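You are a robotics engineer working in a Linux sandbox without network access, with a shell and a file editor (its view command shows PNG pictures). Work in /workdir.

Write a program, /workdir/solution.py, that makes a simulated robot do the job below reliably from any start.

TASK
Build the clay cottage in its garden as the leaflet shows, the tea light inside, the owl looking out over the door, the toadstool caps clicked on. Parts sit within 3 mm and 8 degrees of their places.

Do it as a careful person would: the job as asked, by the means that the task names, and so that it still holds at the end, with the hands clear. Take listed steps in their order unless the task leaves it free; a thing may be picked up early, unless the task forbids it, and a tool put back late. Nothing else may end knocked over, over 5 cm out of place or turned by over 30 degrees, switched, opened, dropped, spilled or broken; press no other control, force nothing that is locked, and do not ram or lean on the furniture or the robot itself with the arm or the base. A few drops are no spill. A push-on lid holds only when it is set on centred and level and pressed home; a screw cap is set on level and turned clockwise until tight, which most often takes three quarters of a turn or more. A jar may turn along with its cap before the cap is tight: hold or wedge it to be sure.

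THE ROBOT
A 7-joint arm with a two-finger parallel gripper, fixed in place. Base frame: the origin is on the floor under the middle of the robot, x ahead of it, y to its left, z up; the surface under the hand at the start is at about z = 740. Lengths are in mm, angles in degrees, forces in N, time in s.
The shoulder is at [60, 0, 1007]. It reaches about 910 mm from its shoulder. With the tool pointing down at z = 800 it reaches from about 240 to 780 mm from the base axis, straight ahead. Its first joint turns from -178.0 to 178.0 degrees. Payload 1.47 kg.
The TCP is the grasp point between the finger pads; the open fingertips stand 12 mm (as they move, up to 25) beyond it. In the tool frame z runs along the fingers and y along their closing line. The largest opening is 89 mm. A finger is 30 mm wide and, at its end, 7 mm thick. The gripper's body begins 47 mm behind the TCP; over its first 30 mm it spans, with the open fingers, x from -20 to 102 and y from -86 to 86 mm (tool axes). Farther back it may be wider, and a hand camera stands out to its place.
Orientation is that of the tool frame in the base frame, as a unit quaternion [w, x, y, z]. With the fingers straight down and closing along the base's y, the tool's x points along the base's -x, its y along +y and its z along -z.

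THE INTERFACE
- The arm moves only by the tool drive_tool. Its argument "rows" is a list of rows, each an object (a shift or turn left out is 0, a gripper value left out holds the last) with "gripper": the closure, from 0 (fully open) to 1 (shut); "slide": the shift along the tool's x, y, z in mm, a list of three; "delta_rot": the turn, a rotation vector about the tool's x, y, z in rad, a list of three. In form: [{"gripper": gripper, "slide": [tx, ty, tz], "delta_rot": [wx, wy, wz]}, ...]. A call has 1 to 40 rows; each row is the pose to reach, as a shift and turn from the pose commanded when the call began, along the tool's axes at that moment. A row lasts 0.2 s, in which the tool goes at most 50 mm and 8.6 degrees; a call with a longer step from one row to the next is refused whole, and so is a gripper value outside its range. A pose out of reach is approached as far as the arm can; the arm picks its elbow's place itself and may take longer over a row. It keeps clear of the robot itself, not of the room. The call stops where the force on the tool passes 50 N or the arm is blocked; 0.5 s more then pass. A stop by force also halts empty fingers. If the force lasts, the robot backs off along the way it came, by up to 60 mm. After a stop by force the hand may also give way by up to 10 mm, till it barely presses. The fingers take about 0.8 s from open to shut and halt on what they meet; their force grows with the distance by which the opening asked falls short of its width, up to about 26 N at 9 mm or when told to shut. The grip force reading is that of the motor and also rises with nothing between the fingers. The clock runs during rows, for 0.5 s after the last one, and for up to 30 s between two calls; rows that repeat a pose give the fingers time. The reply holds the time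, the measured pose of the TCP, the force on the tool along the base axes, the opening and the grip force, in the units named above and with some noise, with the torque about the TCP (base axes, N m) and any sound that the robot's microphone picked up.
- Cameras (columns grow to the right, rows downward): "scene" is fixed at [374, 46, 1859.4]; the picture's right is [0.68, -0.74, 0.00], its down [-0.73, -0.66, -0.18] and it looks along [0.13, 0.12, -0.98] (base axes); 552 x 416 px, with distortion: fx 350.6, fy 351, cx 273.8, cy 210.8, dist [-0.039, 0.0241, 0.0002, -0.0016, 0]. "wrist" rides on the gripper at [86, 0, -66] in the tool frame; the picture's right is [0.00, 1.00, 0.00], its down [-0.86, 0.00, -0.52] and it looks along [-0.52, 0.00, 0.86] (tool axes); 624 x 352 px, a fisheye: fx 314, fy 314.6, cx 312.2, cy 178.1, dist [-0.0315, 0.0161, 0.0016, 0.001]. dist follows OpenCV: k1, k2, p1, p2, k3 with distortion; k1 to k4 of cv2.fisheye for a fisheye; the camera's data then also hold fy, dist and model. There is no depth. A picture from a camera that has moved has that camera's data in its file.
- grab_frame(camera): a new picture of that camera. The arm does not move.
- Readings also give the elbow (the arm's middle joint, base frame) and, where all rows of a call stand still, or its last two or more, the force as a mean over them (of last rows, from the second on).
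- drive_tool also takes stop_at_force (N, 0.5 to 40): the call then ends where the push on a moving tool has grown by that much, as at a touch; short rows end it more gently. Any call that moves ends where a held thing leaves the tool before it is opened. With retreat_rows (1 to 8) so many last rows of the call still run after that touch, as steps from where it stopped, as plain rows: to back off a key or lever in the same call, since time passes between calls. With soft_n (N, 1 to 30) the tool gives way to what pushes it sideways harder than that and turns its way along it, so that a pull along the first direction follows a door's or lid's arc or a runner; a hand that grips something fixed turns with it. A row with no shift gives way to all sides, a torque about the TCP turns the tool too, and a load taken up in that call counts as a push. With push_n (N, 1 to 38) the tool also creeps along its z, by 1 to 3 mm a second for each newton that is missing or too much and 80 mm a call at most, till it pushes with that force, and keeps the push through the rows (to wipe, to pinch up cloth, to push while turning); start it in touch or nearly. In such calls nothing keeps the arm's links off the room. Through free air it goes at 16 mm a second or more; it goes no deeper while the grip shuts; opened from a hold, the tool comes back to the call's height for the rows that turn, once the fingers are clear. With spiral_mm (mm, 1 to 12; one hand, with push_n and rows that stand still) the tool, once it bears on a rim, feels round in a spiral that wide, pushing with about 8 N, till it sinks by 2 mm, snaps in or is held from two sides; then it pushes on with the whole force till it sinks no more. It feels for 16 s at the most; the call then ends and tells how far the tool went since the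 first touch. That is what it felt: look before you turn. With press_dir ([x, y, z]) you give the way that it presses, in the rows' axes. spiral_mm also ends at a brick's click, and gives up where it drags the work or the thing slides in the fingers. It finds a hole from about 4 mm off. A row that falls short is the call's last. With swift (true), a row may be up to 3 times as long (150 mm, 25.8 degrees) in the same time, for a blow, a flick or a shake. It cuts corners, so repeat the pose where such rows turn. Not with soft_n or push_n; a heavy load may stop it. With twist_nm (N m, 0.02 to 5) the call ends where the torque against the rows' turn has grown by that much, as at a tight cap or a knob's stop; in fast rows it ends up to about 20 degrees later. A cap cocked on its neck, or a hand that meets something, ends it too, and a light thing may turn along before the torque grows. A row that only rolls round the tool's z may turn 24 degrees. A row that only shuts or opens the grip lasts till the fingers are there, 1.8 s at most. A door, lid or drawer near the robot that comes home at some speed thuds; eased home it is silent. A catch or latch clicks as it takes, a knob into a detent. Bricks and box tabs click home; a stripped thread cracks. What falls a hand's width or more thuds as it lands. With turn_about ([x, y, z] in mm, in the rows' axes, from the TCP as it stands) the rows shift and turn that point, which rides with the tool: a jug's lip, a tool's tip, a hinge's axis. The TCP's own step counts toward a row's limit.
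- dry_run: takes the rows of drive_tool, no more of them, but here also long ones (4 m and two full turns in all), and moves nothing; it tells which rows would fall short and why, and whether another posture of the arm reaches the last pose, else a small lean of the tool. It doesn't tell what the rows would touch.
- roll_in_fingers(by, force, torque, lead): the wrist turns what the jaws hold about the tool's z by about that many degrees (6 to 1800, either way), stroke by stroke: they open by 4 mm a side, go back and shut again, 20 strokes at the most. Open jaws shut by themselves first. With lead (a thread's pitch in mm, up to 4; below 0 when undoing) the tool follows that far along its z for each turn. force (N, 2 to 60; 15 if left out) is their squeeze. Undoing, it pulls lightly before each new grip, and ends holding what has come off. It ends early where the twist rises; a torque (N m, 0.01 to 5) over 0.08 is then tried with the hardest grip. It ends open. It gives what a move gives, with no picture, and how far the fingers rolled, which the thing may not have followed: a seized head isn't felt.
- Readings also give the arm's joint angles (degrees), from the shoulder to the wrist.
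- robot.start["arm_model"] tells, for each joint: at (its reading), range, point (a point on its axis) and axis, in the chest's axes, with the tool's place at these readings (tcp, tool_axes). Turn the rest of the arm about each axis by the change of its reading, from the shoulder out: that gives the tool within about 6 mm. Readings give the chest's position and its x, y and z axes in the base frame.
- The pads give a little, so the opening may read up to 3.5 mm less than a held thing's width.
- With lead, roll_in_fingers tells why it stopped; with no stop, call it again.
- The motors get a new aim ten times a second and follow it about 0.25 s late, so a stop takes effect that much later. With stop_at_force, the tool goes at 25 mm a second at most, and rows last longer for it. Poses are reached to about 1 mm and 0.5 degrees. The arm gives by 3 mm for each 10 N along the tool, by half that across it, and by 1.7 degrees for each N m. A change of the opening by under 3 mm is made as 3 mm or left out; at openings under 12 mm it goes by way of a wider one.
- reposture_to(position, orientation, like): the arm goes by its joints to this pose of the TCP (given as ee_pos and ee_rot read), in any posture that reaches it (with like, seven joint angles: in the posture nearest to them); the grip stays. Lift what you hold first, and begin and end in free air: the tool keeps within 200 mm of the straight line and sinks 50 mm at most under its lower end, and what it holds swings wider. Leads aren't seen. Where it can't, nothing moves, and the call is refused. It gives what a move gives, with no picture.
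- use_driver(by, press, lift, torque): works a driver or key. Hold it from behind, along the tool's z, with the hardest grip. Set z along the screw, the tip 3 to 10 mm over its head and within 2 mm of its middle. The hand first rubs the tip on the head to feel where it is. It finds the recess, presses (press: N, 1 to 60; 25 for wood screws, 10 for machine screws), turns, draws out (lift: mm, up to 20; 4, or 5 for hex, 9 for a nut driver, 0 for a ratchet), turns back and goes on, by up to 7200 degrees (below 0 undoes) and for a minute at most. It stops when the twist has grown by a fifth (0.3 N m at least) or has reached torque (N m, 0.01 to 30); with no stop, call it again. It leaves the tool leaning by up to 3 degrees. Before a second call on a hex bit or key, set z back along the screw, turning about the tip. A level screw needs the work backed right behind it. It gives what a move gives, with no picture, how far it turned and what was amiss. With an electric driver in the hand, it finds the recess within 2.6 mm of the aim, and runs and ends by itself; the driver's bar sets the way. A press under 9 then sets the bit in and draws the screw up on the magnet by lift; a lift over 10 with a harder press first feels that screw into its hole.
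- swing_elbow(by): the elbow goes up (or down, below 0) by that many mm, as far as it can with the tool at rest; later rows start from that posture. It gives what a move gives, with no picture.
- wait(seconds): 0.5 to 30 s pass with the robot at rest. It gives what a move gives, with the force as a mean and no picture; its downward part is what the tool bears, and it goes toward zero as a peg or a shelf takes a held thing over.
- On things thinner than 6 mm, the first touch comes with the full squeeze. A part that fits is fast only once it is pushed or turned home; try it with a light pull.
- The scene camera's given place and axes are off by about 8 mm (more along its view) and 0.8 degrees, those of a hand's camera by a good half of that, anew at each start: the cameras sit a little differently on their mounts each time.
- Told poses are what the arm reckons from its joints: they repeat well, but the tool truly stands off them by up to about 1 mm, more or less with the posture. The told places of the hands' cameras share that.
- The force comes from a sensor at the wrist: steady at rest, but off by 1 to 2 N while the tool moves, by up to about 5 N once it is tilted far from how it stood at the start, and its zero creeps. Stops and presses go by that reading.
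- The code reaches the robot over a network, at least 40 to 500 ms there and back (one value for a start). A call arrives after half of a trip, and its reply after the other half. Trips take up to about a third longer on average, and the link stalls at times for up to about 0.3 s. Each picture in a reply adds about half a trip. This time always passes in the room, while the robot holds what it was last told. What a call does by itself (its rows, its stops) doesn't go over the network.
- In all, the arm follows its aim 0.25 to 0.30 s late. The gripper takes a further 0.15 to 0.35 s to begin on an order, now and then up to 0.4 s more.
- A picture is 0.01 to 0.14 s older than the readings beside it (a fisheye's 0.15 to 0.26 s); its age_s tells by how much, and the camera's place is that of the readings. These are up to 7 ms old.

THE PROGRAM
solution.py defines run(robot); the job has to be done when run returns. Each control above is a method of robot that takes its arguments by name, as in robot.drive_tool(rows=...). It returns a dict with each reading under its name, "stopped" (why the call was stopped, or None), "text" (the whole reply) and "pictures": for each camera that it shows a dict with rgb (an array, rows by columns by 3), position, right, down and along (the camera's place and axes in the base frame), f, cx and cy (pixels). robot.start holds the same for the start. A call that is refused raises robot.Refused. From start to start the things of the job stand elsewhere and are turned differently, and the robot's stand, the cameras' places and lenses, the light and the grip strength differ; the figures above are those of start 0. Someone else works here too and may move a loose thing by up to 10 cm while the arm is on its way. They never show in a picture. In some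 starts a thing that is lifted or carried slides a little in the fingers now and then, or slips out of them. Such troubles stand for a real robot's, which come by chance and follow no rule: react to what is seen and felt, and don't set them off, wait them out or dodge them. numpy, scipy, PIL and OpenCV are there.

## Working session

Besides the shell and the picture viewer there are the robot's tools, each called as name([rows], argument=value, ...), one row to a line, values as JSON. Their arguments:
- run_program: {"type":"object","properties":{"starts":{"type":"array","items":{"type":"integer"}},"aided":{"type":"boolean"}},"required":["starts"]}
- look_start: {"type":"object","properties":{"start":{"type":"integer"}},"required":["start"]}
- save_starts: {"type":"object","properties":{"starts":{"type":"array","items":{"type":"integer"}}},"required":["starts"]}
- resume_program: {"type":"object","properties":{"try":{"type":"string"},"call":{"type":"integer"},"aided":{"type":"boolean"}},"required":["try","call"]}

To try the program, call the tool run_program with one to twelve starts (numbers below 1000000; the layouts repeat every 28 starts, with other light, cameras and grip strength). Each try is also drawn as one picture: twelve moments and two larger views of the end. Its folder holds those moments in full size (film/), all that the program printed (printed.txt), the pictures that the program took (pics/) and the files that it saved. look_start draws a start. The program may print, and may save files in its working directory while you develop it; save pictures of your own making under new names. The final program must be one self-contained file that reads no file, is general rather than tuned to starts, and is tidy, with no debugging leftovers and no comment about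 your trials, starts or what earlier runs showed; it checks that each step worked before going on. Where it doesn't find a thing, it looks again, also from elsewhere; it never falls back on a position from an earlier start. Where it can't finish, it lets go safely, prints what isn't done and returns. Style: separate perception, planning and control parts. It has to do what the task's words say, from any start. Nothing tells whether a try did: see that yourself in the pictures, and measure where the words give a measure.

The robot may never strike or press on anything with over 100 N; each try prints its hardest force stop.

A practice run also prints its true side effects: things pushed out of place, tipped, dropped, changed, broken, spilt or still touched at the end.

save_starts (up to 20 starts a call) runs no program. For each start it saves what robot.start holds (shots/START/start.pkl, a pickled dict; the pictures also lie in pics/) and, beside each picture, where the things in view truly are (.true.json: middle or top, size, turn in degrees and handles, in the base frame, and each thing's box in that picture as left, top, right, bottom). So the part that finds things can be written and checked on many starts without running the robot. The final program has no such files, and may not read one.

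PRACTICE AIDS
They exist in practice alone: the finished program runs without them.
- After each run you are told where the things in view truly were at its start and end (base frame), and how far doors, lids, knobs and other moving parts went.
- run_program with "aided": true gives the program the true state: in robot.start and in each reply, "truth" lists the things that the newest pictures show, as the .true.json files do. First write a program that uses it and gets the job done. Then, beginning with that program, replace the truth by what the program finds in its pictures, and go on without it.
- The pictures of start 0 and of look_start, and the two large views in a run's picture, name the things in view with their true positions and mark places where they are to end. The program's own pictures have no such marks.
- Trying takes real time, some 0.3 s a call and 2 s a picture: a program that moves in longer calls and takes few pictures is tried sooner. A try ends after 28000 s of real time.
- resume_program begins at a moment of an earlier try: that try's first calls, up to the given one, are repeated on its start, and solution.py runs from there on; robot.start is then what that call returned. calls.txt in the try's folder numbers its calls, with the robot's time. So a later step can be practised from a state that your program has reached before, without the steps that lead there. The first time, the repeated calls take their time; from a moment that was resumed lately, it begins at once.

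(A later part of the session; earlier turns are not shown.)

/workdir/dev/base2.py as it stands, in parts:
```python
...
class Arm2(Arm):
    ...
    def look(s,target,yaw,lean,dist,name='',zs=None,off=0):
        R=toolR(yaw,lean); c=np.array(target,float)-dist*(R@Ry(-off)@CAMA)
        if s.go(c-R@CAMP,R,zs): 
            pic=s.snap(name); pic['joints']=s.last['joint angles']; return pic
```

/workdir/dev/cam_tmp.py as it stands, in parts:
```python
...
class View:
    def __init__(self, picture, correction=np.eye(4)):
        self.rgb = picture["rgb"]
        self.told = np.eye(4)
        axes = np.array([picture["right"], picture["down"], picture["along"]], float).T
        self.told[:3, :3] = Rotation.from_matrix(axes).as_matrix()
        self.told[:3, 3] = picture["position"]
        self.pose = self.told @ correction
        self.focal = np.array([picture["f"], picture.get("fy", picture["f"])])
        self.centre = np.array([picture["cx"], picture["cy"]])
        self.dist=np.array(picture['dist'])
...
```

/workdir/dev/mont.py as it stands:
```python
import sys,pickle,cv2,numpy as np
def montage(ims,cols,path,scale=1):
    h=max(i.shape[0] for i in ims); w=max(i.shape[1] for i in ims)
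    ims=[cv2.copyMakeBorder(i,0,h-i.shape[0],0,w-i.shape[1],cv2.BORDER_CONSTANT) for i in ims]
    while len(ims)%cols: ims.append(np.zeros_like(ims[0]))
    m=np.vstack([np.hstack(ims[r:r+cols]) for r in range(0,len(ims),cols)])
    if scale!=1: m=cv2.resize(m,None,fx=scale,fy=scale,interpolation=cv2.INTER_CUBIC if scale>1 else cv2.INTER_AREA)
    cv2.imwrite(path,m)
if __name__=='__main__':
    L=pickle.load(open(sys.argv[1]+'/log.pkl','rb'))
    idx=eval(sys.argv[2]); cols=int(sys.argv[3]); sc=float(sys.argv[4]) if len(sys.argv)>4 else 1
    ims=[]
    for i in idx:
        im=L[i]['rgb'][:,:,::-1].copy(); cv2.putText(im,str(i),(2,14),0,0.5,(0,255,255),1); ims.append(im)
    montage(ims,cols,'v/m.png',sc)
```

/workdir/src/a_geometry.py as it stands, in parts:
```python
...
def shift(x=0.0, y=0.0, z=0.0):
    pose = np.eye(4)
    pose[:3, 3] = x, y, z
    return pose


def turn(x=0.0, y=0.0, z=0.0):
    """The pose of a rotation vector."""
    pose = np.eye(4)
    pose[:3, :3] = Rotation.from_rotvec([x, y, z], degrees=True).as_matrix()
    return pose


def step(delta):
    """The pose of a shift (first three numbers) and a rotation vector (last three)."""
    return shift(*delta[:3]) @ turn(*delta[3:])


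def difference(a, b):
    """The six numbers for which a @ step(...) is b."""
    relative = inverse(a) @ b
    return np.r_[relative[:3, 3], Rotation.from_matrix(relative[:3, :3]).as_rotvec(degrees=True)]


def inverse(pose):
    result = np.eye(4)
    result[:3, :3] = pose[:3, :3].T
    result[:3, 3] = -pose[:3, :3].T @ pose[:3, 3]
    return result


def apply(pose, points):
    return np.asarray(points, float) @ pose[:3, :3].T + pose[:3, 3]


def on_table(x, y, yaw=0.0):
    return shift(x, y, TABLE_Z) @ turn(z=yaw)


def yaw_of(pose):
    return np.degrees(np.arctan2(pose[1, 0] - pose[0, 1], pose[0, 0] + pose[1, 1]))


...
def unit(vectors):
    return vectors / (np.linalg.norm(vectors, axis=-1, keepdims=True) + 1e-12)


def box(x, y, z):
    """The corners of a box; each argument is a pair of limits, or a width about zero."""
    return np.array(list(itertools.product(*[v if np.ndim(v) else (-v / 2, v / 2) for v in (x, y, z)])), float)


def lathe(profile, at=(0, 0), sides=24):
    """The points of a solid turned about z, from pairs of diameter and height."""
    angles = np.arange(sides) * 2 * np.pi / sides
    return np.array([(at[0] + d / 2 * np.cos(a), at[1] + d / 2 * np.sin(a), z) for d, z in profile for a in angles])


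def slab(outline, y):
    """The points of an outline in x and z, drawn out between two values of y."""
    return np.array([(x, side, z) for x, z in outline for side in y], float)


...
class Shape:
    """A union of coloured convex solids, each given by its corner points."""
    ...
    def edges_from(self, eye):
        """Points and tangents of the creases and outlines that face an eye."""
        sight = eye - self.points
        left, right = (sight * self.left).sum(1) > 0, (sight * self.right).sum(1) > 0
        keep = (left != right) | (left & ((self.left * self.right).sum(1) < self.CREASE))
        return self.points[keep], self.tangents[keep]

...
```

View /workdir/v/m.png

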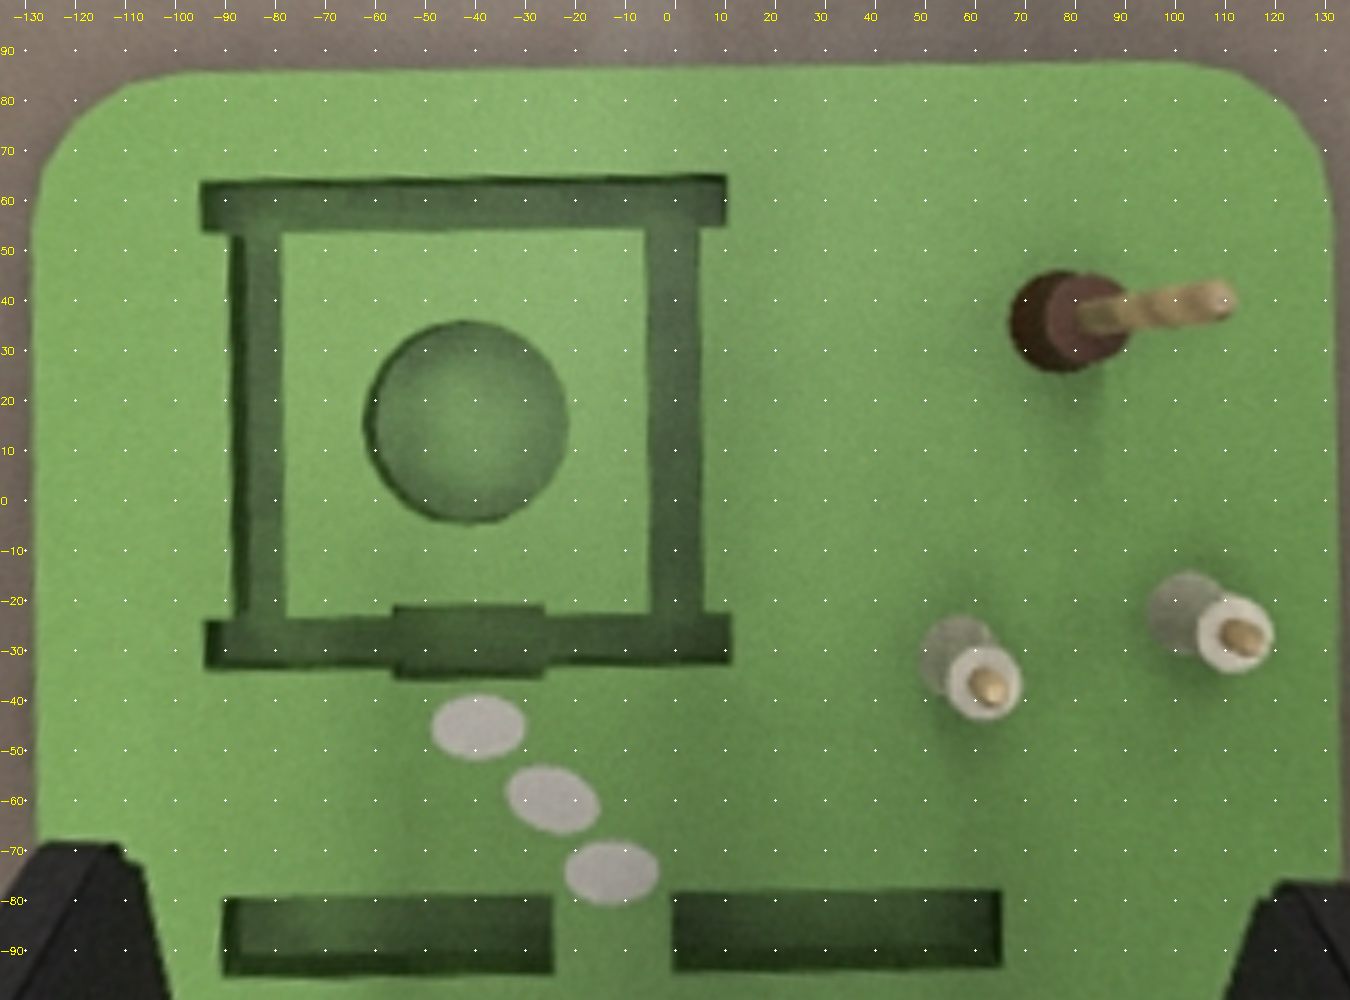

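```bash
cd /workdir; cat > src/c_vision.py <<'EOF'
# ======================================================================================
# Perception: cameras, and fitting the shapes to the edges in their pictures.
# ======================================================================================

# Brightness and two colour differences; the latter weigh more, since shade leaves them alone.
COLOUR_AXES = np.array([[0.5, 0.5, 0.5], [1.2, -1.2, 0.0], [0.6, 0.6, -1.2]], np.float32)
PROFILE_STEP = 0.5


@dataclass(eq=False)
class Body:
    """A shape at a pose in the base frame."""
    name: str
    shape: Shape
    pose: np.ndarray

    @property
    def middle(self):
        return apply(self.pose, self.shape.middle)

    def at(self, pose):
        return Body(self.name, self.shape, pose)

    def distance(self, points):
        return self.shape.distance(apply(inverse(self.pose), points))


class View:
    """A picture with its camera, and the bodies of the hand that stand in its way."""

    def __init__(self, picture, correction=np.eye(4), hand=()):
        self.rgb = picture["rgb"].astype(np.float32)
        self.size = np.array(self.rgb.shape[1::-1])
        self.told = shift(*picture["position"])
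        axes = np.array([picture["right"], picture["down"], picture["along"]], float).T
        self.told[:3, :3] = Rotation.from_matrix(axes).as_matrix()
        self.pose = self.told @ correction
        self.focal = np.array([picture["f"], picture.get("fy", picture["f"])])
        self.centre = np.array([picture["cx"], picture["cy"]])
        self.dist = np.array(picture.get("dist", np.zeros(5)), float)
        self.fisheye = picture.get("model") == "fisheye"
        self.hand = list(hand)
        self.features = cv2.GaussianBlur(self.rgb @ COLOUR_AXES.T, (0, 0), 0.6)

    @property
    def eye(self):
        return self.pose[:3, 3]

    def project(self, points):
        """The pixels of points in the base frame."""
        p = apply(inverse(self.pose), points)
        if self.fisheye:
            radius = np.hypot(p[..., 0], p[..., 1]) + 1e-9
            angle = np.arctan2(radius, p[..., 2])
            flat = p[..., :2] * (angle * np.polyval(np.r_[self.dist[::-1], 1], angle ** 2) / radius)[..., None]
        else:
            k1, k2, p1, p2, k3 = self.dist
            x, y = (np.clip(p[..., i] / np.maximum(p[..., 2], 1), -2, 2) for i in (0, 1))
            r2 = x * x + y * y
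            scale = 1 + r2 * (k1 + r2 * (k2 + r2 * k3))
            flat = np.stack([x * scale + 2 * p1 * x * y + p2 * (r2 + 2 * x * x),
                             y * scale + 2 * p2 * x * y + p1 * (r2 + 2 * y * y)], -1)
        return flat * self.focal + self.centre

    def rays(self, pixels):
        """The directions, in the base frame, in which pixels look."""
        flat = ((np.asarray(pixels, float) - self.centre) / self.focal).reshape(-1, 1, 2)
        undistort = cv2.fisheye.undistortPoints if self.fisheye else cv2.undistortPoints
        flat = undistort(flat, np.eye(3), self.dist).reshape(-1, 2)
        return unit(np.c_[flat, np.ones(len(flat))]) @ self.pose[:3, :3].T

    def shows(self, pixels, margin=2):
        inside = ((pixels >= margin) & (pixels <= self.size - 1 - margin)).all(-1)
        if self.fisheye:
            inside &= np.linalg.norm((pixels - self.centre) / self.focal, axis=-1) < 1.03
        return inside

    def cast(self, rays, bodies):
        """For each ray: the distance, colour and index of the first body that it meets (-1: the table)."""
        depth, owner = np.full(len(rays), np.inf), np.full(len(rays), -1)
        colour = np.tile(np.array(TABLE_COLOUR, float), (len(rays), 1))
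        for index, body in enumerate(list(bodies) + self.hand):
            towards = body.middle - self.eye
            near = np.flatnonzero(towards @ towards - np.maximum(rays @ towards, 0) ** 2 < body.shape.radius ** 2)
            if len(near):
                reach, face = body.shape.cast(apply(inverse(body.pose), self.eye), rays[near] @ body.pose[:3, :3])
                first = reach < depth[near]
                near, face = near[first], face[first]
                upward = body.shape.planes[face, :3] @ body.pose[2, :3]
                depth[near], owner[near] = reach[first], index
                colour[near] = body.shape.colours[face] * (0.58 + 0.42 * upward)[:, None]
        return depth, colour, owner


def sample(image, pixels):
    """Interpolates an image at a table of pixels."""
    pixels = pixels.astype(np.float32)
    return cv2.remap(image, pixels[..., 0], pixels[..., 1], cv2.INTER_LINEAR, borderMode=cv2.BORDER_REPLICATE)


class Edges:
    """The edges that a body should show in a view, and how well the picture bears them out nearby."""

    def __init__(self, view, body, others, reach, most=450):
        self.view = view
        points, tangents = body.shape.edges_from(apply(inverse(body.pose), view.eye))
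        world = apply(body.pose, points)
        pixels = view.project(world)
        along = view.project(world + 0.1 * tangents @ body.pose[:3, :3].T) - pixels
        pixel_size = np.linalg.norm(world - view.eye, axis=1) / view.focal[0]
        keep = np.flatnonzero(view.shows(pixels, 3) & (np.linalg.norm(along, axis=1) * pixel_size > 0.025))
        keep = keep[::max(1, len(keep) // (2 * most))]
        normals = unit(along[keep])[:, ::-1] * (1, -1)
        contrast = np.zeros((0, 3))
        if len(keep):
            contrast = self._expected_contrast(world[keep], pixels[keep], normals, body, others)
        clear = np.linalg.norm(contrast, axis=1) > 14
        keep = keep[clear]
        self.points, self.pixels, self.normals = points[keep], pixels[keep], normals[clear]
        self.offsets = np.arange(-reach, reach + PROFILE_STEP / 2, PROFILE_STEP)
        self.response = self._response(unit(contrast[clear])) if len(keep) else np.zeros((0, len(self.offsets)))
        level = max(np.median(view.features[::8, ::8, 0]), 40.0)
        self.strength = self.response / (self.response + 0.035 * level)

    def __len__(self):
        return len(self.points)

    def _expected_contrast(self, world, pixels, normals, body, others):
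        """The step in colour across each edge; zero where it is hidden or borders on the hand."""
        view, bodies = self.view, [body] + list(others)
        distance = np.linalg.norm(world - view.eye, axis=1)
        before, after = (view.cast(view.rays(pixels + side * 0.6 * normals), bodies) for side in (-1, 1))
        own = [(owner == 0) & (np.abs(depth - distance) < 3) for depth, _, owner in (before, after)]
        free = [(depth > distance - 3) & (owner < len(bodies)) for depth, _, owner in (before, after)]
        return (after[1] - before[1]) @ COLOUR_AXES.T * ((own[0] | own[1]) & free[0] & free[1])[:, None]

    def _response(self, contrast):
        """The slope of the picture across each edge, in the expected sense."""
        offsets = np.r_[self.offsets[0] - PROFILE_STEP, self.offsets, self.offsets[-1] + PROFILE_STEP]
        across = self.pixels[:, None] + offsets[:, None] * self.normals[:, None]
        along = (self.normals[:, ::-1] * (1, -1))[:, None]
        colours = sum(sample(self.view.features, across + k * along) for k in (-1.2, 0, 1.2)) / 3
        profile = (colours * contrast[:, None]).sum(2)
        return np.maximum(profile[:, 2:] - profile[:, :-2], 0) / (2 * PROFILE_STEP)

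    def offset_at(self, pose):
        """How far across its edge each point lies when the body is at a pose."""
        return ((self.view.project(apply(pose, self.points)) - self.pixels) * self.normals).sum(1)

    def slopes(self, pose):
        """The change of those offsets with each of the six numbers of a step of the body."""
        here = self.offset_at(pose)
        return np.stack([(self.offset_at(pose @ step(0.05 * e)) - here) / 0.05 for e in np.eye(6)], 1)

    def match(self, offsets, tolerance):
        """The distance from each offset to the best edge of the picture near it, and that edge's strength."""
        r = self.response
        peak = (r[:, 1:-1] >= r[:, :-2]) & (r[:, 1:-1] > r[:, 2:])
        closeness = np.exp(-0.5 * ((self.offsets[1:-1] - offsets[:, None]) / tolerance) ** 2)
        best = (peak * np.sqrt(r[:, 1:-1]) * closeness).argmax(1)
        rows = np.arange(len(r))
        a, b, c = (r[rows, best + k] for k in range(3))
        found = self.offsets[best + 1] + PROFILE_STEP * np.clip((a - c) / (2 * (a - 2 * b + c) - 1e-9), -1, 1)
        return found - offsets, self.strength[rows, best + 1] * peak[rows, best]

    def weighted_match(self, pose, tolerance):
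        error, strength = self.match(self.offset_at(pose), tolerance)
        return error, strength ** 2 / (1 + (error / (0.6 * tolerance)) ** 2) ** 2


@dataclass
class Fit:
    """A pose, the share of the expected edges that the pictures bear out, and how many there are."""
    pose: np.ndarray
    score: float
    count: int


def search_pose(edge_sets, pose, spans):
    """The best pose on a grid that reaches as far as spans along the six numbers of a step."""
    slopes = [edges.slopes(pose) for edges in edge_sets]
    speed = np.sqrt((np.vstack(slopes) ** 2).mean(0)) + 1e-6
    counts = np.minimum(np.ceil(np.array(spans) * speed / 0.8), 12).astype(int)
    grid = np.array(list(itertools.product(*[np.linspace(-s, s, 2 * n + 1) for s, n in zip(spans, counts)])))
    total = np.zeros(len(grid))
    for edges, slope in zip(edge_sets, slopes):
        rows = np.arange(0, len(edges), max(1, sum(map(len, edge_sets)) // 350))
        table = ndimage.gaussian_filter1d(edges.strength[rows] ** 2, 1.0, axis=1)
        table[:, [0, -1]] = 0
        index = np.rint((grid @ slope[rows].T - edges.offsets[0]) / PROFILE_STEP).astype(int)
        total += table[np.arange(len(rows)), np.clip(index, 0, table.shape[1] - 1)].sum(1)
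    return pose @ step(grid[total.argmax()])


def refine_pose(edge_sets, pose, prior, sigmas, tolerances):
    """Least squares on the matched edges, held to a prior pose by sigmas for the six numbers of a step."""
    stiffness = np.diag(1 / np.maximum(sigmas, 1e-3) ** 2)
    for tolerance in tolerances:
        normal, gradient = stiffness.copy(), stiffness @ difference(pose, prior)
        for edges in edge_sets:
            error, weight = edges.weighted_match(pose, tolerance)
            slope = edges.slopes(pose)
            normal += slope.T @ (slope * weight[:, None])
            gradient += slope.T @ (weight * error)
        pose = pose @ step(np.linalg.solve(normal, gradient))
    return pose


def fit_body(views, body, others, sigmas, spans=None):
    """Fits a body to views, starting at its pose; with spans, a search of that reach comes first."""
    def edges_at(at, reach):
        return [edges for edges in (Edges(view, body.at(at), others, reach) for view in views) if len(edges)]

    pose, edge_sets = body.pose, []
    if spans is not None:
        nearest = min(np.linalg.norm(body.middle - view.eye) for view in views)
        travel = np.linalg.norm(spans[:3]) + np.radians(max(spans[3:])) * body.shape.radius
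        edge_sets = edges_at(pose, min(np.ceil(travel * views[0].focal[0] / nearest) + 2, 45))
        if edge_sets:
            pose = search_pose(edge_sets, pose, spans)
    for tolerances in ((2.5, 2.0, 1.5), (1.5, 1.2, 1.0), (1.0, 1.0)):
        edge_sets = edges_at(pose, 5)
        if not edge_sets:
            return Fit(body.pose, 0.0, 0)
        pose = refine_pose(edge_sets, pose, body.pose, sigmas, tolerances)
    error, strength = np.hstack([edges.match(edges.offset_at(pose), 1.0) for edges in edge_sets])
    return Fit(pose, float(np.mean((np.abs(error) < 0.8) & (strength > 0.4))), len(error))


def calibrate_camera(views, body, correction):
    """Finds together how the hand's camera sits on its mount and where a body is, from many sides of it."""
    pose = body.pose
    sigmas = np.array([6, 6, 6, 0.6, 0.6, 0.6, 30, 30, 0.15, 0.02, 0.02, 10])
    for tolerance in (3.0, 2.0, 1.5, 1.0, 1.0):
        normal = np.diag(1 / sigmas ** 2)
        gradient = normal @ np.r_[difference(correction, np.eye(4)), difference(pose, body.pose)]
        for view in views:
            view.pose = view.told @ correction
            edges = Edges(view, body.at(pose), [], 8)
            if len(edges) > 30:
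                error, weight = edges.weighted_match(pose, tolerance)
                weight *= 30 / len(edges)
                moved = [view.pose @ step(-0.05 * e) @ inverse(view.pose) @ pose for e in np.eye(6)]
                slope = np.c_[np.stack([edges.offset_at(m) / 0.05 for m in moved], 1), edges.slopes(pose)]
                normal += slope.T @ (slope * weight[:, None])
                gradient += slope.T @ (weight * error)
        delta = np.linalg.solve(normal, gradient)
        correction, pose = correction @ step(delta[:6]), pose @ step(delta[6:])
    for view in views:
        view.pose = view.told @ correction
    return correction, pose

EOF
cat > dev/mod.py <<'EOF'
import pickle,sys,time
sys.path.insert(0,'/workdir/dev')
from mont import montage
exec(open('/workdir/src/a_geometry.py').read())
TABLE_COLOUR=(128,116,106)
exec(open('/workdir/src/c_vision.py').read())
np.set_printoptions(precision=2,suppress=True,linewidth=170)
MOUNT=np.eye(4); MOUNT[:3,:3]=Rotation.from_matrix(np.array([[0,1,0],[-0.8551,0,-0.5185],[-0.5185,0,0.8551]]).T).as_matrix(); MOUNT[:3,3]=86.5,0,-66.2
FING=Shape((box(36,(41,70),(-60,16)),(30,30,30)),(box(36,(-70,-41),(-60,16)),(30,30,30)))
def mkview(p,corr=np.eye(4)):
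    v=View(p,corr); v.hand=[Body('f',FING,v.told@inverse(MOUNT))]; return v
def overlay(v,bodies,others=(),scale=3,pad=12,gamma=0.8):
    E=[Edges(v,b,[o for o in list(bodies)+list(others) if o is not b],5,most=3000) for b in bodies]
    px=np.vstack([e.pixels for e in E])
    if not len(px): return np.zeros((10,10,3),np.uint8)
    lo=np.maximum(px.min(0)-pad,0).astype(int); hi=np.minimum(px.max(0)+pad,v.size).astype(int)
    im=(255*(v.rgb[lo[1]:hi[1],lo[0]:hi[0],::-1]/255)**gamma).astype(np.uint8)
    im=cv2.resize(im,None,fx=scale,fy=scale,interpolation=cv2.INTER_CUBIC)
    for e,b in zip(E,bodies):
        if not len(e): continue
        er,st=e.match(e.offset_at(b.pose),1.0)
        for p,a,s in zip(e.pixels,er,st):
            c=(0,255,255) if abs(a)<0.8 and s>0.4 else (255,0,255)
            cv2.circle(im,tuple((((p-lo+0.5)*scale-0.5)*16).astype(int)),14,c,-1,cv2.LINE_AA,4)
    return im
def bary(solids,spacing=2.0):
    out=[];off=0
    for pts,_ in solids:
        h=ConvexHull(pts); n=h.equations[:,:3]
        for f,c in enumerate(h.simplices):
            for k,o in enumerate(h.neighbors[f]):
                if o>f and n[f]@n[o]<0.9999:
                    ia,ib=np.delete(c,k); cnt=max(1,round(np.linalg.norm(pts[ia]-pts[ib])/spacing))
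                    out+=[(ia+off,ib+off,(i+.5)/cnt) for i in range(cnt)]
        off+=len(pts)
    return np.array(out)
def fit_shape(build,par,free,groups,sig=(20,20,.01,.01,.01,10),tols=(3,2,2,1.5,1,1,1),cam=None,camsig=(6,6,6,.6,.6,.6)):
    """groups: list of dict(views, pose, others); cam: index per group into list of corrections to optimise"""
    from scipy.spatial import cKDTree
    par=dict(par); nf=len(free); G=len(groups); nc=len(cam) if cam else 0
    for g in groups: g.setdefault('prior',g['pose'].copy())
    for tol in tols:
        sol=build(**par); sh=Shape(*sol); B=bary(sol); tree=cKDTree(sh.points)
        ia,ib,t=B[:,0].astype(int),B[:,1].astype(int),B[:,2:]
        dP=[]
        for k in free:
            q=dict(par); q[k]+=0.05; c=np.vstack([p for p,_ in build(**q)])-sh.corners; dP.append(c[ia]*(1-t)+c[ib]*t)
        n=nf+6*G+6*nc
        s=np.r_[np.ones(nf)*3,np.tile(sig,G),np.tile(camsig,nc)]; N=np.diag(1/s**2); b=np.zeros(n); res=[]
        for gi,g in enumerate(groups):
            b[nf+6*gi:nf+6*gi+6]+=difference(g['pose'],g['prior'])/np.array(sig)**2
            for v in g['views']:
                if cam: v.pose=v.told@cam[g['cam']]
                e=Edges(v,Body('',sh,g['pose']),g.get('others',[]),8,most=2000)
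                if not len(e): continue
                er,w=e.weighted_match(g['pose'],tol); J=np.zeros((len(e),n)); idx=tree.query(e.points)[1]
                for k in range(nf): J[:,k]=((v.project(apply(g['pose'],e.points+dP[k][idx]))-e.pixels)*e.normals).sum(1)/0.05
                J[:,nf+6*gi:nf+6*gi+6]=e.slopes(g['pose'])
                if cam:
                    c0=nf+6*G+6*g['cam']
                    J[:,c0:c0+6]=np.stack([e.offset_at(v.pose@step(-0.05*x)@inverse(v.pose)@g['pose'])/0.05 for x in np.eye(6)],1)
                N+=J.T@(J*w[:,None]); b+=J.T@(w*er); res.append((np.sqrt((w*er**2).sum()/w.sum()),np.mean(abs(er)<.8)))
        d=np.linalg.solve(N,b)
        for k,name in enumerate(free): par[name]+=d[k]
        for gi,g in enumerate(groups): g['pose']=g['pose']@step(d[nf+6*gi:nf+6*gi+6])
        for ci in range(nc): cam[ci]=cam[ci]@step(d[nf+6*G+6*ci:][:6])
    sd=np.sqrt(np.diag(np.linalg.inv(N)))*0.5
    print({k:round(float(par[k]),2) for k in par}); print(' weak:',[k for i,k in enumerate(free) if sd[i]>0.25],'rms,share',np.mean(res,0))
    for g in groups: print(' pose',g['pose'][:3,3],'%.2f'%yaw_of(g['pose']))
    return par,Shape(*build(**par))
L5=pickle.load(open('/workdir/runs/005_start20/log.pkl','rb'))
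EOF
cat > dev/m_plate.py <<'EOF'
exec(open('/workdir/dev/mod.py').read())
GRASS=(118,165,92); GROOVE=(55,85,45); WOOD=(200,175,130)
def plate(T,W,D,R,hx,hy,gy,gl,gw,sx,sw,rd,dl,dw,f1,f2,fy,fl,fw,s1x,s1y,s2x,s2y,s3x,s3y,sa,sb,sr,tx,ty,td,td2,th,dd,dh,ax,ay,bx,by,sd,sd2,sh,pd,ph):
    out=[(cx*(W/2-R)+R*np.cos(a),cy*(D/2-R)+R*np.sin(a),z) for (cx,cy),a0 in zip(((1,1),(-1,1),(-1,-1),(1,-1)),(0,90,180,270)) for a in np.radians(a0+np.linspace(0,90,6)) for z in (0,T)]
    Z=(T-1,T+.05)
    S=[(np.array(out),GRASS)]
    for s in (-1,1):
        S+=[(box(gl,gw,Z)+(hx,hy+s*gy,0),GROOVE),(box(sw,2*gy,Z)+(hx+s*sx,hy,0),GROOVE)]
    S+=[(box(dl,dw,Z)+(hx,hy-gy,0),GROOVE),(lathe([(rd,Z[0]),(rd,Z[1])],(hx,hy)),GROOVE)]
    S+=[(box(fl,fw,Z)+(f,fy,0),GROOVE) for f in (f1,f2)]
    for x,y,r in ((s1x,s1y,0),(s2x,s2y,sr),(s3x,s3y,0)):
        S.append((apply(shift(x,y)@turn(z=r),lathe([(1,T-1),(1,T+.3)])*(sa,sb,1)),(185,180,170)))
    S+=[(lathe([(td,T),(td2,th)],(tx,ty)),(100,65,50)),(lathe([(dd,th),(dd,dh-2),(dd-2.5,dh)],(tx,ty),12),WOOD)]
    for x,y in ((ax,ay),(bx,by)):
        S+=[(lathe([(sd,T),(sd2,sh)],(x,y)),(215,210,195)),(lathe([(pd,sh),(pd,ph-2),(pd-2.5,ph)],(x,y),12),WOOD)]
    return S
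par=dict(T=14,W=250,D=184,R=30,hx=-42,hy=22,gy=42,gl=101.2,gw=9.4,sx=40,sw=10.2,rd=39,dl=29.2,dw=14.2,f1=-57,f2=29,fy=-75,fl=63.2,fw=15.2,s1x=-40,s1y=-36,s2x=-26,s2y=-50,s3x=-14,s3y=-64,sa=18,sb=12.5,sr=-20,tx=72,ty=42,td=20,td2=16,th=30,dd=6,dh=80,ax=52,ay=-22,bx=96,by=-14,sd=15,sd2=13,sh=32,pd=6,ph=40)
if __name__=='__main__':
    sh=Shape(*plate(**par)); print(len(sh.planes),len(sh.points))
    V=[mkview(p) for p in L5[:11]]; P=on_table(470,15,-178)
    fits=[]
    for v in V:
        t=time.time(); f=fit_body([v],Body('p',sh,P),[],(20,20,10,1,1,5),(12,12,8,0,0,0)); fits.append(f); print(difference(P,f.pose),f.score,f.count,time.time()-t)
    # initial correction: mean displacement in the camera frame
    d=np.mean([v.told[:3,:3].T@(P[:3,3]-f.pose[:3,3]) for v,f in zip(V,fits)],0); print(d)
    cam=[shift(*d)]
    g=[dict(views=V,pose=P,cam=0)]
    fit_shape(plate,par,[],g,cam=cam,tols=(4,3,2))
    par,sh=fit_shape(plate,par,[k for k in par],g,cam=cam)
    print(difference(np.eye(4),cam[0]))
    pickle.dump((cam[0],par,g[0]['pose']),open('dev/cal5.pkl','wb'))
    montage([overlay(V[i],[Body('p',sh,g[0]['pose'])],scale=2) for i in (0,3,5,8)],2,'v/m.png')
EOF
python3 dev/m_plate.py
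```

```text
328 3912
[ 1.97 -6.6   7.8  -0.58  0.34 -0.01] 0.7085357390700903 1441 0.1294999122619629
[ 6.31  2.81  8.   -0.16 -0.14  0.15] 0.7098515519568152 741 0.05686354637145996
[-3.01  7.57  8.4   0.2   0.04  0.08] 0.7200292397660819 1368 0.09808611869812012
[-1.53  3.8  10.1  -0.26 -0.19 -0.08] 0.6715092816787732 1239 0.12142539024353027
[-3.87 -0.26 10.03  0.16  0.17  0.03] 0.6775193798449612 645 0.14231181144714355
[ 0.15 -2.25 10.25 -0.02  0.09  0.04] 0.7160883280757098 634 0.09873175621032715
[ 2.91  1.04  9.75 -0.73 -0.06  0.  ] 0.7050420168067227 1190 0.09163951873779297
[-3.28  5.57  9.21  0.35 -0.13  0.13] 0.7138157894736842 1216 0.09035897254943848
[-3.2   5.16  8.77 -0.03  0.02  0.22] 0.7042965459140691 1187 0.09417152404785156
[-3.56  5.04  9.97  0.28 -0.14  0.18] 0.6616666666666666 600 0.08280730247497559
[-3.4   4.57  9.73  0.49 -0.18  0.28] 0.6146245059288538 506 0.07380890846252441
[-3.07 -7.65  7.1 ]
{'T': 14.0, 'W': 250.0, 'D': 184.0, 'R': 30.0, 'hx': -42.0, 'hy': 22.0, 'gy': 42.0, 'gl': 101.2, 'gw': 9.4, 'sx': 40.0, 'sw': 10.2, 'rd': 39.0, 'dl': 29.2, 'dw': 14.2, 'f1': -57.0, 'f2': 29.0, 'fy': -75.0, 'fl': 63.2, 'fw': 15.2, 's1x': -40.0, 's1y': -36.0, 's2x': -26.0, 's2y': -50.0, 's3x': -14.0, 's3y': -64.0, 'sa': 18.0, 'sb': 12.5, 'sr': -20.0, 'tx': 72.0, 'ty': 42.0, 'td': 20.0, 'td2': 16.0, 'th': 30.0, 'dd': 6.0, 'dh': 80.0, 'ax': 52.0, 'ay': -22.0, 'bx': 96.0, 'by': -14.0, 'sd': 15.0, 'sd2': 13.0, 'sh': 32.0, 'pd': 6.0, 'ph': 40.0}
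 weak: [] rms,share [0.56 0.64]
 pose [470.59  14.57 739.99] -178.08
{'T': 13.38, 'W': 249.95, 'D': 183.96, 'R': 30.29, 'hx': -42.0, 'hy': 24.0, 'gy': 42.07, 'gl': 101.09, 'gw': 10.09, 'sx': 40.06, 'sw': 10.14, 'rd': 39.42, 'dl': 29.2, 'dw': 14.31, 'f1': -58.01, 'f2': 27.97, 'fy': -74.08, 'fl': 63.48, 'fw': 15.47, 's1x': -40.17, 's1y': -34.09, 's2x': -26.07, 's2y': -48.13, 's3x': -15.07, 's3y': -62.15, 'sa': 18.07, 'sb': 12.14, 'sr': -19.94, 'tx': 72.14, 'ty': 42.06, 'td': 19.54, 'td2': 15.85, 'th': 29.57, 'dd': 5.88, 'dh': 79.71, 'ax': 52.04, 'ay': -22.08, 'bx': 96.14, 'by': -14.08, 'sd': 15.85, 'sd2': 13.12, 'sh': 31.64, 'pd': 5.84, 'ph': 38.62}
 weak: ['sr'] rms,share [0.23 0.97]
 pose [470.48  15.67 740.  ] -177.54
[-3.06 -7.37  7.46  0.11  0.08  0.2 ]
```

View /workdir/v/m.png

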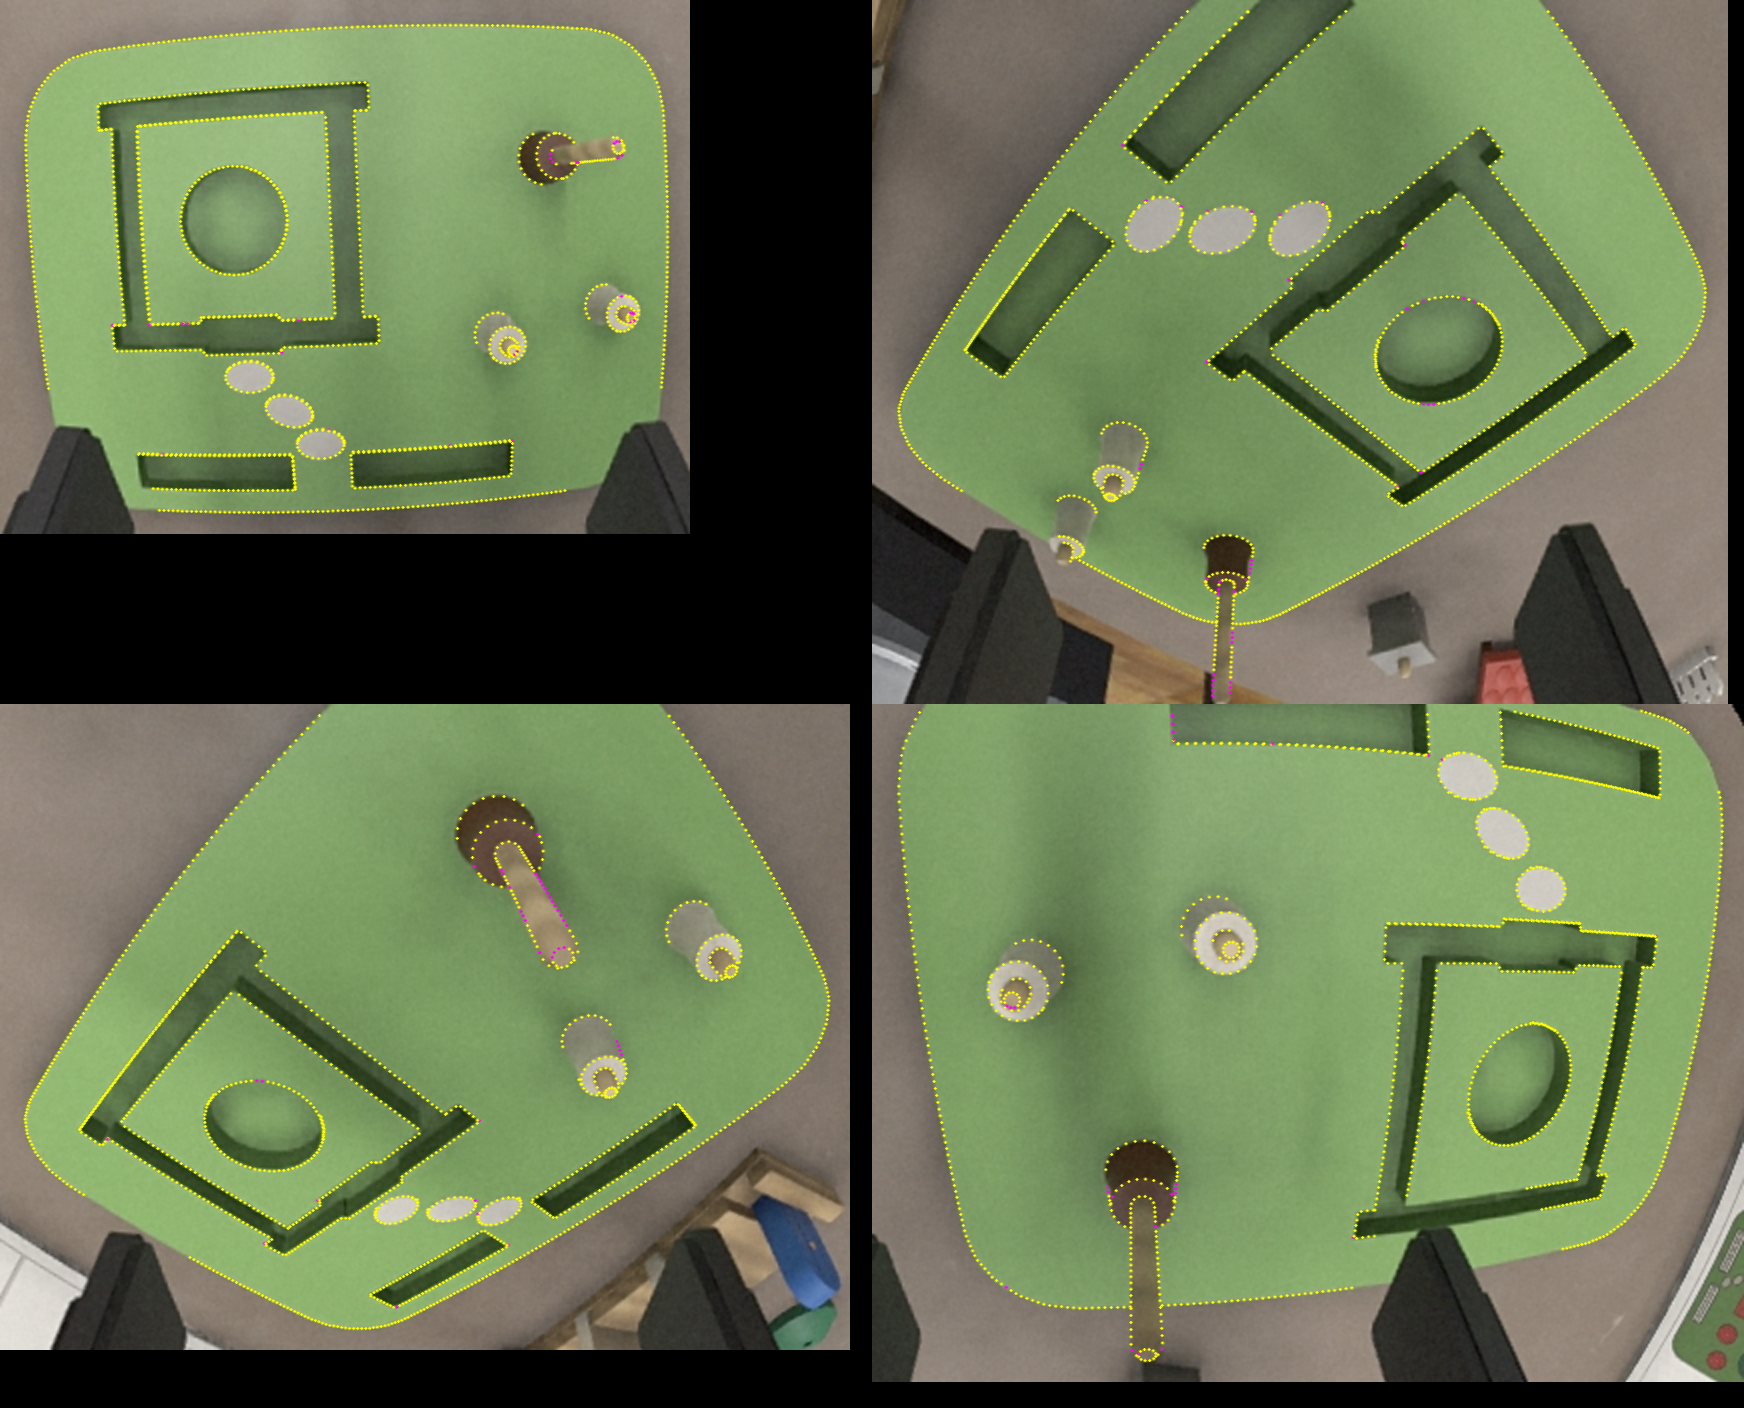

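```bash
cd /workdir; cat > dev/m_rack.py <<'EOF'
exec(open('/workdir/dev/mod.py').read())
corr,_,PP=pickle.load(open('dev/cal5.pkl','rb'))
CREAM=(232,224,198); OAK=(170,135,90); BLUE=(40,80,165); AMBER=(175,130,35); BEAM=(80,55,35)
def disc(d,z,y): return slab([(d/2*np.cos(a),z+d/2*np.sin(a)) for a in np.arange(16)*np.pi/8],y)
def rack(RW,RH,y0,y1,sl,dsl,gh,ge,wh,ww,ro,ri,ri2,rh,rih,rz,riz,wz,wd,gz,gz2,gd2,dh,dw,dt,ow,oh,p1,p2,p3,p4,gw,gt,wt,rt):
    S=[(box(RW,(y0,y1),(0,6)),OAK)]
    ed=[y0,-dsl/2,dsl/2]+[p+s*sl/2 for p in (p1,p2,p3,p4) for s in (-1,1)]+[y1]
    for a,b in zip(ed[::2],ed[1::2]): S.append((box(RW,(a,b),(0,RH)),OAK))
    arch=lambda w,h:[(w/2*np.cos(a),h-w/2+w/2*np.sin(a)) for a in np.linspace(0,np.pi,9)]+[(-w/2,0),(w/2,0)]
    S.append((slab(arch(dw,dh),(-dt/2,dt/2))+(0,0,6),BLUE))
    for p in (p1,p2):
        S+=[(box(ww,wt,(0,wh))+(0,p,6),CREAM),(disc(wd,wz,(-wt/2-.1,wt/2+.1))+(0,p,6),BEAM)]
    for p in (p3,p4):
        o=(0,p,6)
        S.append((slab([(-gw/2,0),(gw/2,0),(gw/2,ge),(0,gh),(-gw/2,ge)],(-gt/2,gt/2))+o,CREAM))
        for s in (-1,1):
            S.append((box((s*ro,s*gw/2),(0,rt),(rz,rh))+o,CREAM)); S.append((box((s*ri,s*ri2),(0,rt),(riz,rih))+o,CREAM))
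        S.append((disc(gd2 if p==p3 else wd,gz2 if p==p3 else gz,(-gt/2-.1,0))+o,BEAM))
        if p==p3: S.append((slab(arch(ow,oh),(-gt/2-.1,gt/2+.1))+o,(90,80,70)))
    return S
par=dict(RW=70,RH=16,y0=-17,y1=224,sl=10.5,dsl=14.5,gh=112,ge=76,wh=72,ww=74,ro=46,ri=30,ri2=34,rh=70,rih=70,rz=14,riz=14,wz=44,wd=26,gz=60,gz2=84,gd2=18,dh=54,dw=28,dt=13,ow=32,oh=58,p1=52,p2=104,p3=156,p4=208,gw=100,gt=9,wt=9,rt=9.5)
V=[mkview(p,corr) for p in L5[11:23]]; P=on_table(397,182,-70)
f=fit_body(V,Body('',Shape(*rack(**par)),P),[],(5,5,.01,.01,.01,3),(3,3,0,0,0,2)); print(difference(P,f.pose),f.score)
g=[dict(views=V,pose=f.pose)]
par,sh=fit_shape(rack,par,[k for k in par],g,tols=(4,4,3,3,2,2,1.5,1,1))
montage([overlay(V[i],[Body('p',sh,g[0]['pose'])],scale=3,gamma=.7) for i in (3,2,5,7)],2,'v/m.png')
EOF
python3 dev/m_rack.py
```

```text
[-0.55  0.33 -0.01 -0.01 -0.   -0.16] 0.47086991221069435
{'RW': 70.1, 'RH': 14.21, 'y0': -17.89, 'y1': 226.17, 'sl': 10.31, 'dsl': 14.49, 'gh': 111.32, 'ge': 71.57, 'wh': 71.45, 'ww': 73.48, 'ro': 45.25, 'ri': 30.81, 'ri2': 34.97, 'rh': 67.25, 'rih': 67.4, 'rz': 11.56, 'riz': 11.38, 'wz': 43.56, 'wd': 28.46, 'gz': 55.9, 'gz2': 79.68, 'gd2': 22.28, 'dh': 53.69, 'dw': 27.59, 'dt': 13.04, 'ow': 30.73, 'oh': 55.27, 'p1': 52.04, 'p2': 104.08, 'p3': 156.15, 'p4': 208.14, 'gw': 99.75, 'gt': 8.77, 'wt': 8.9, 'rt': 9.03}
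 weak: ['riz'] rms,share [0.25 0.82]
 pose [397.22 182.62 739.99] -70.18
```

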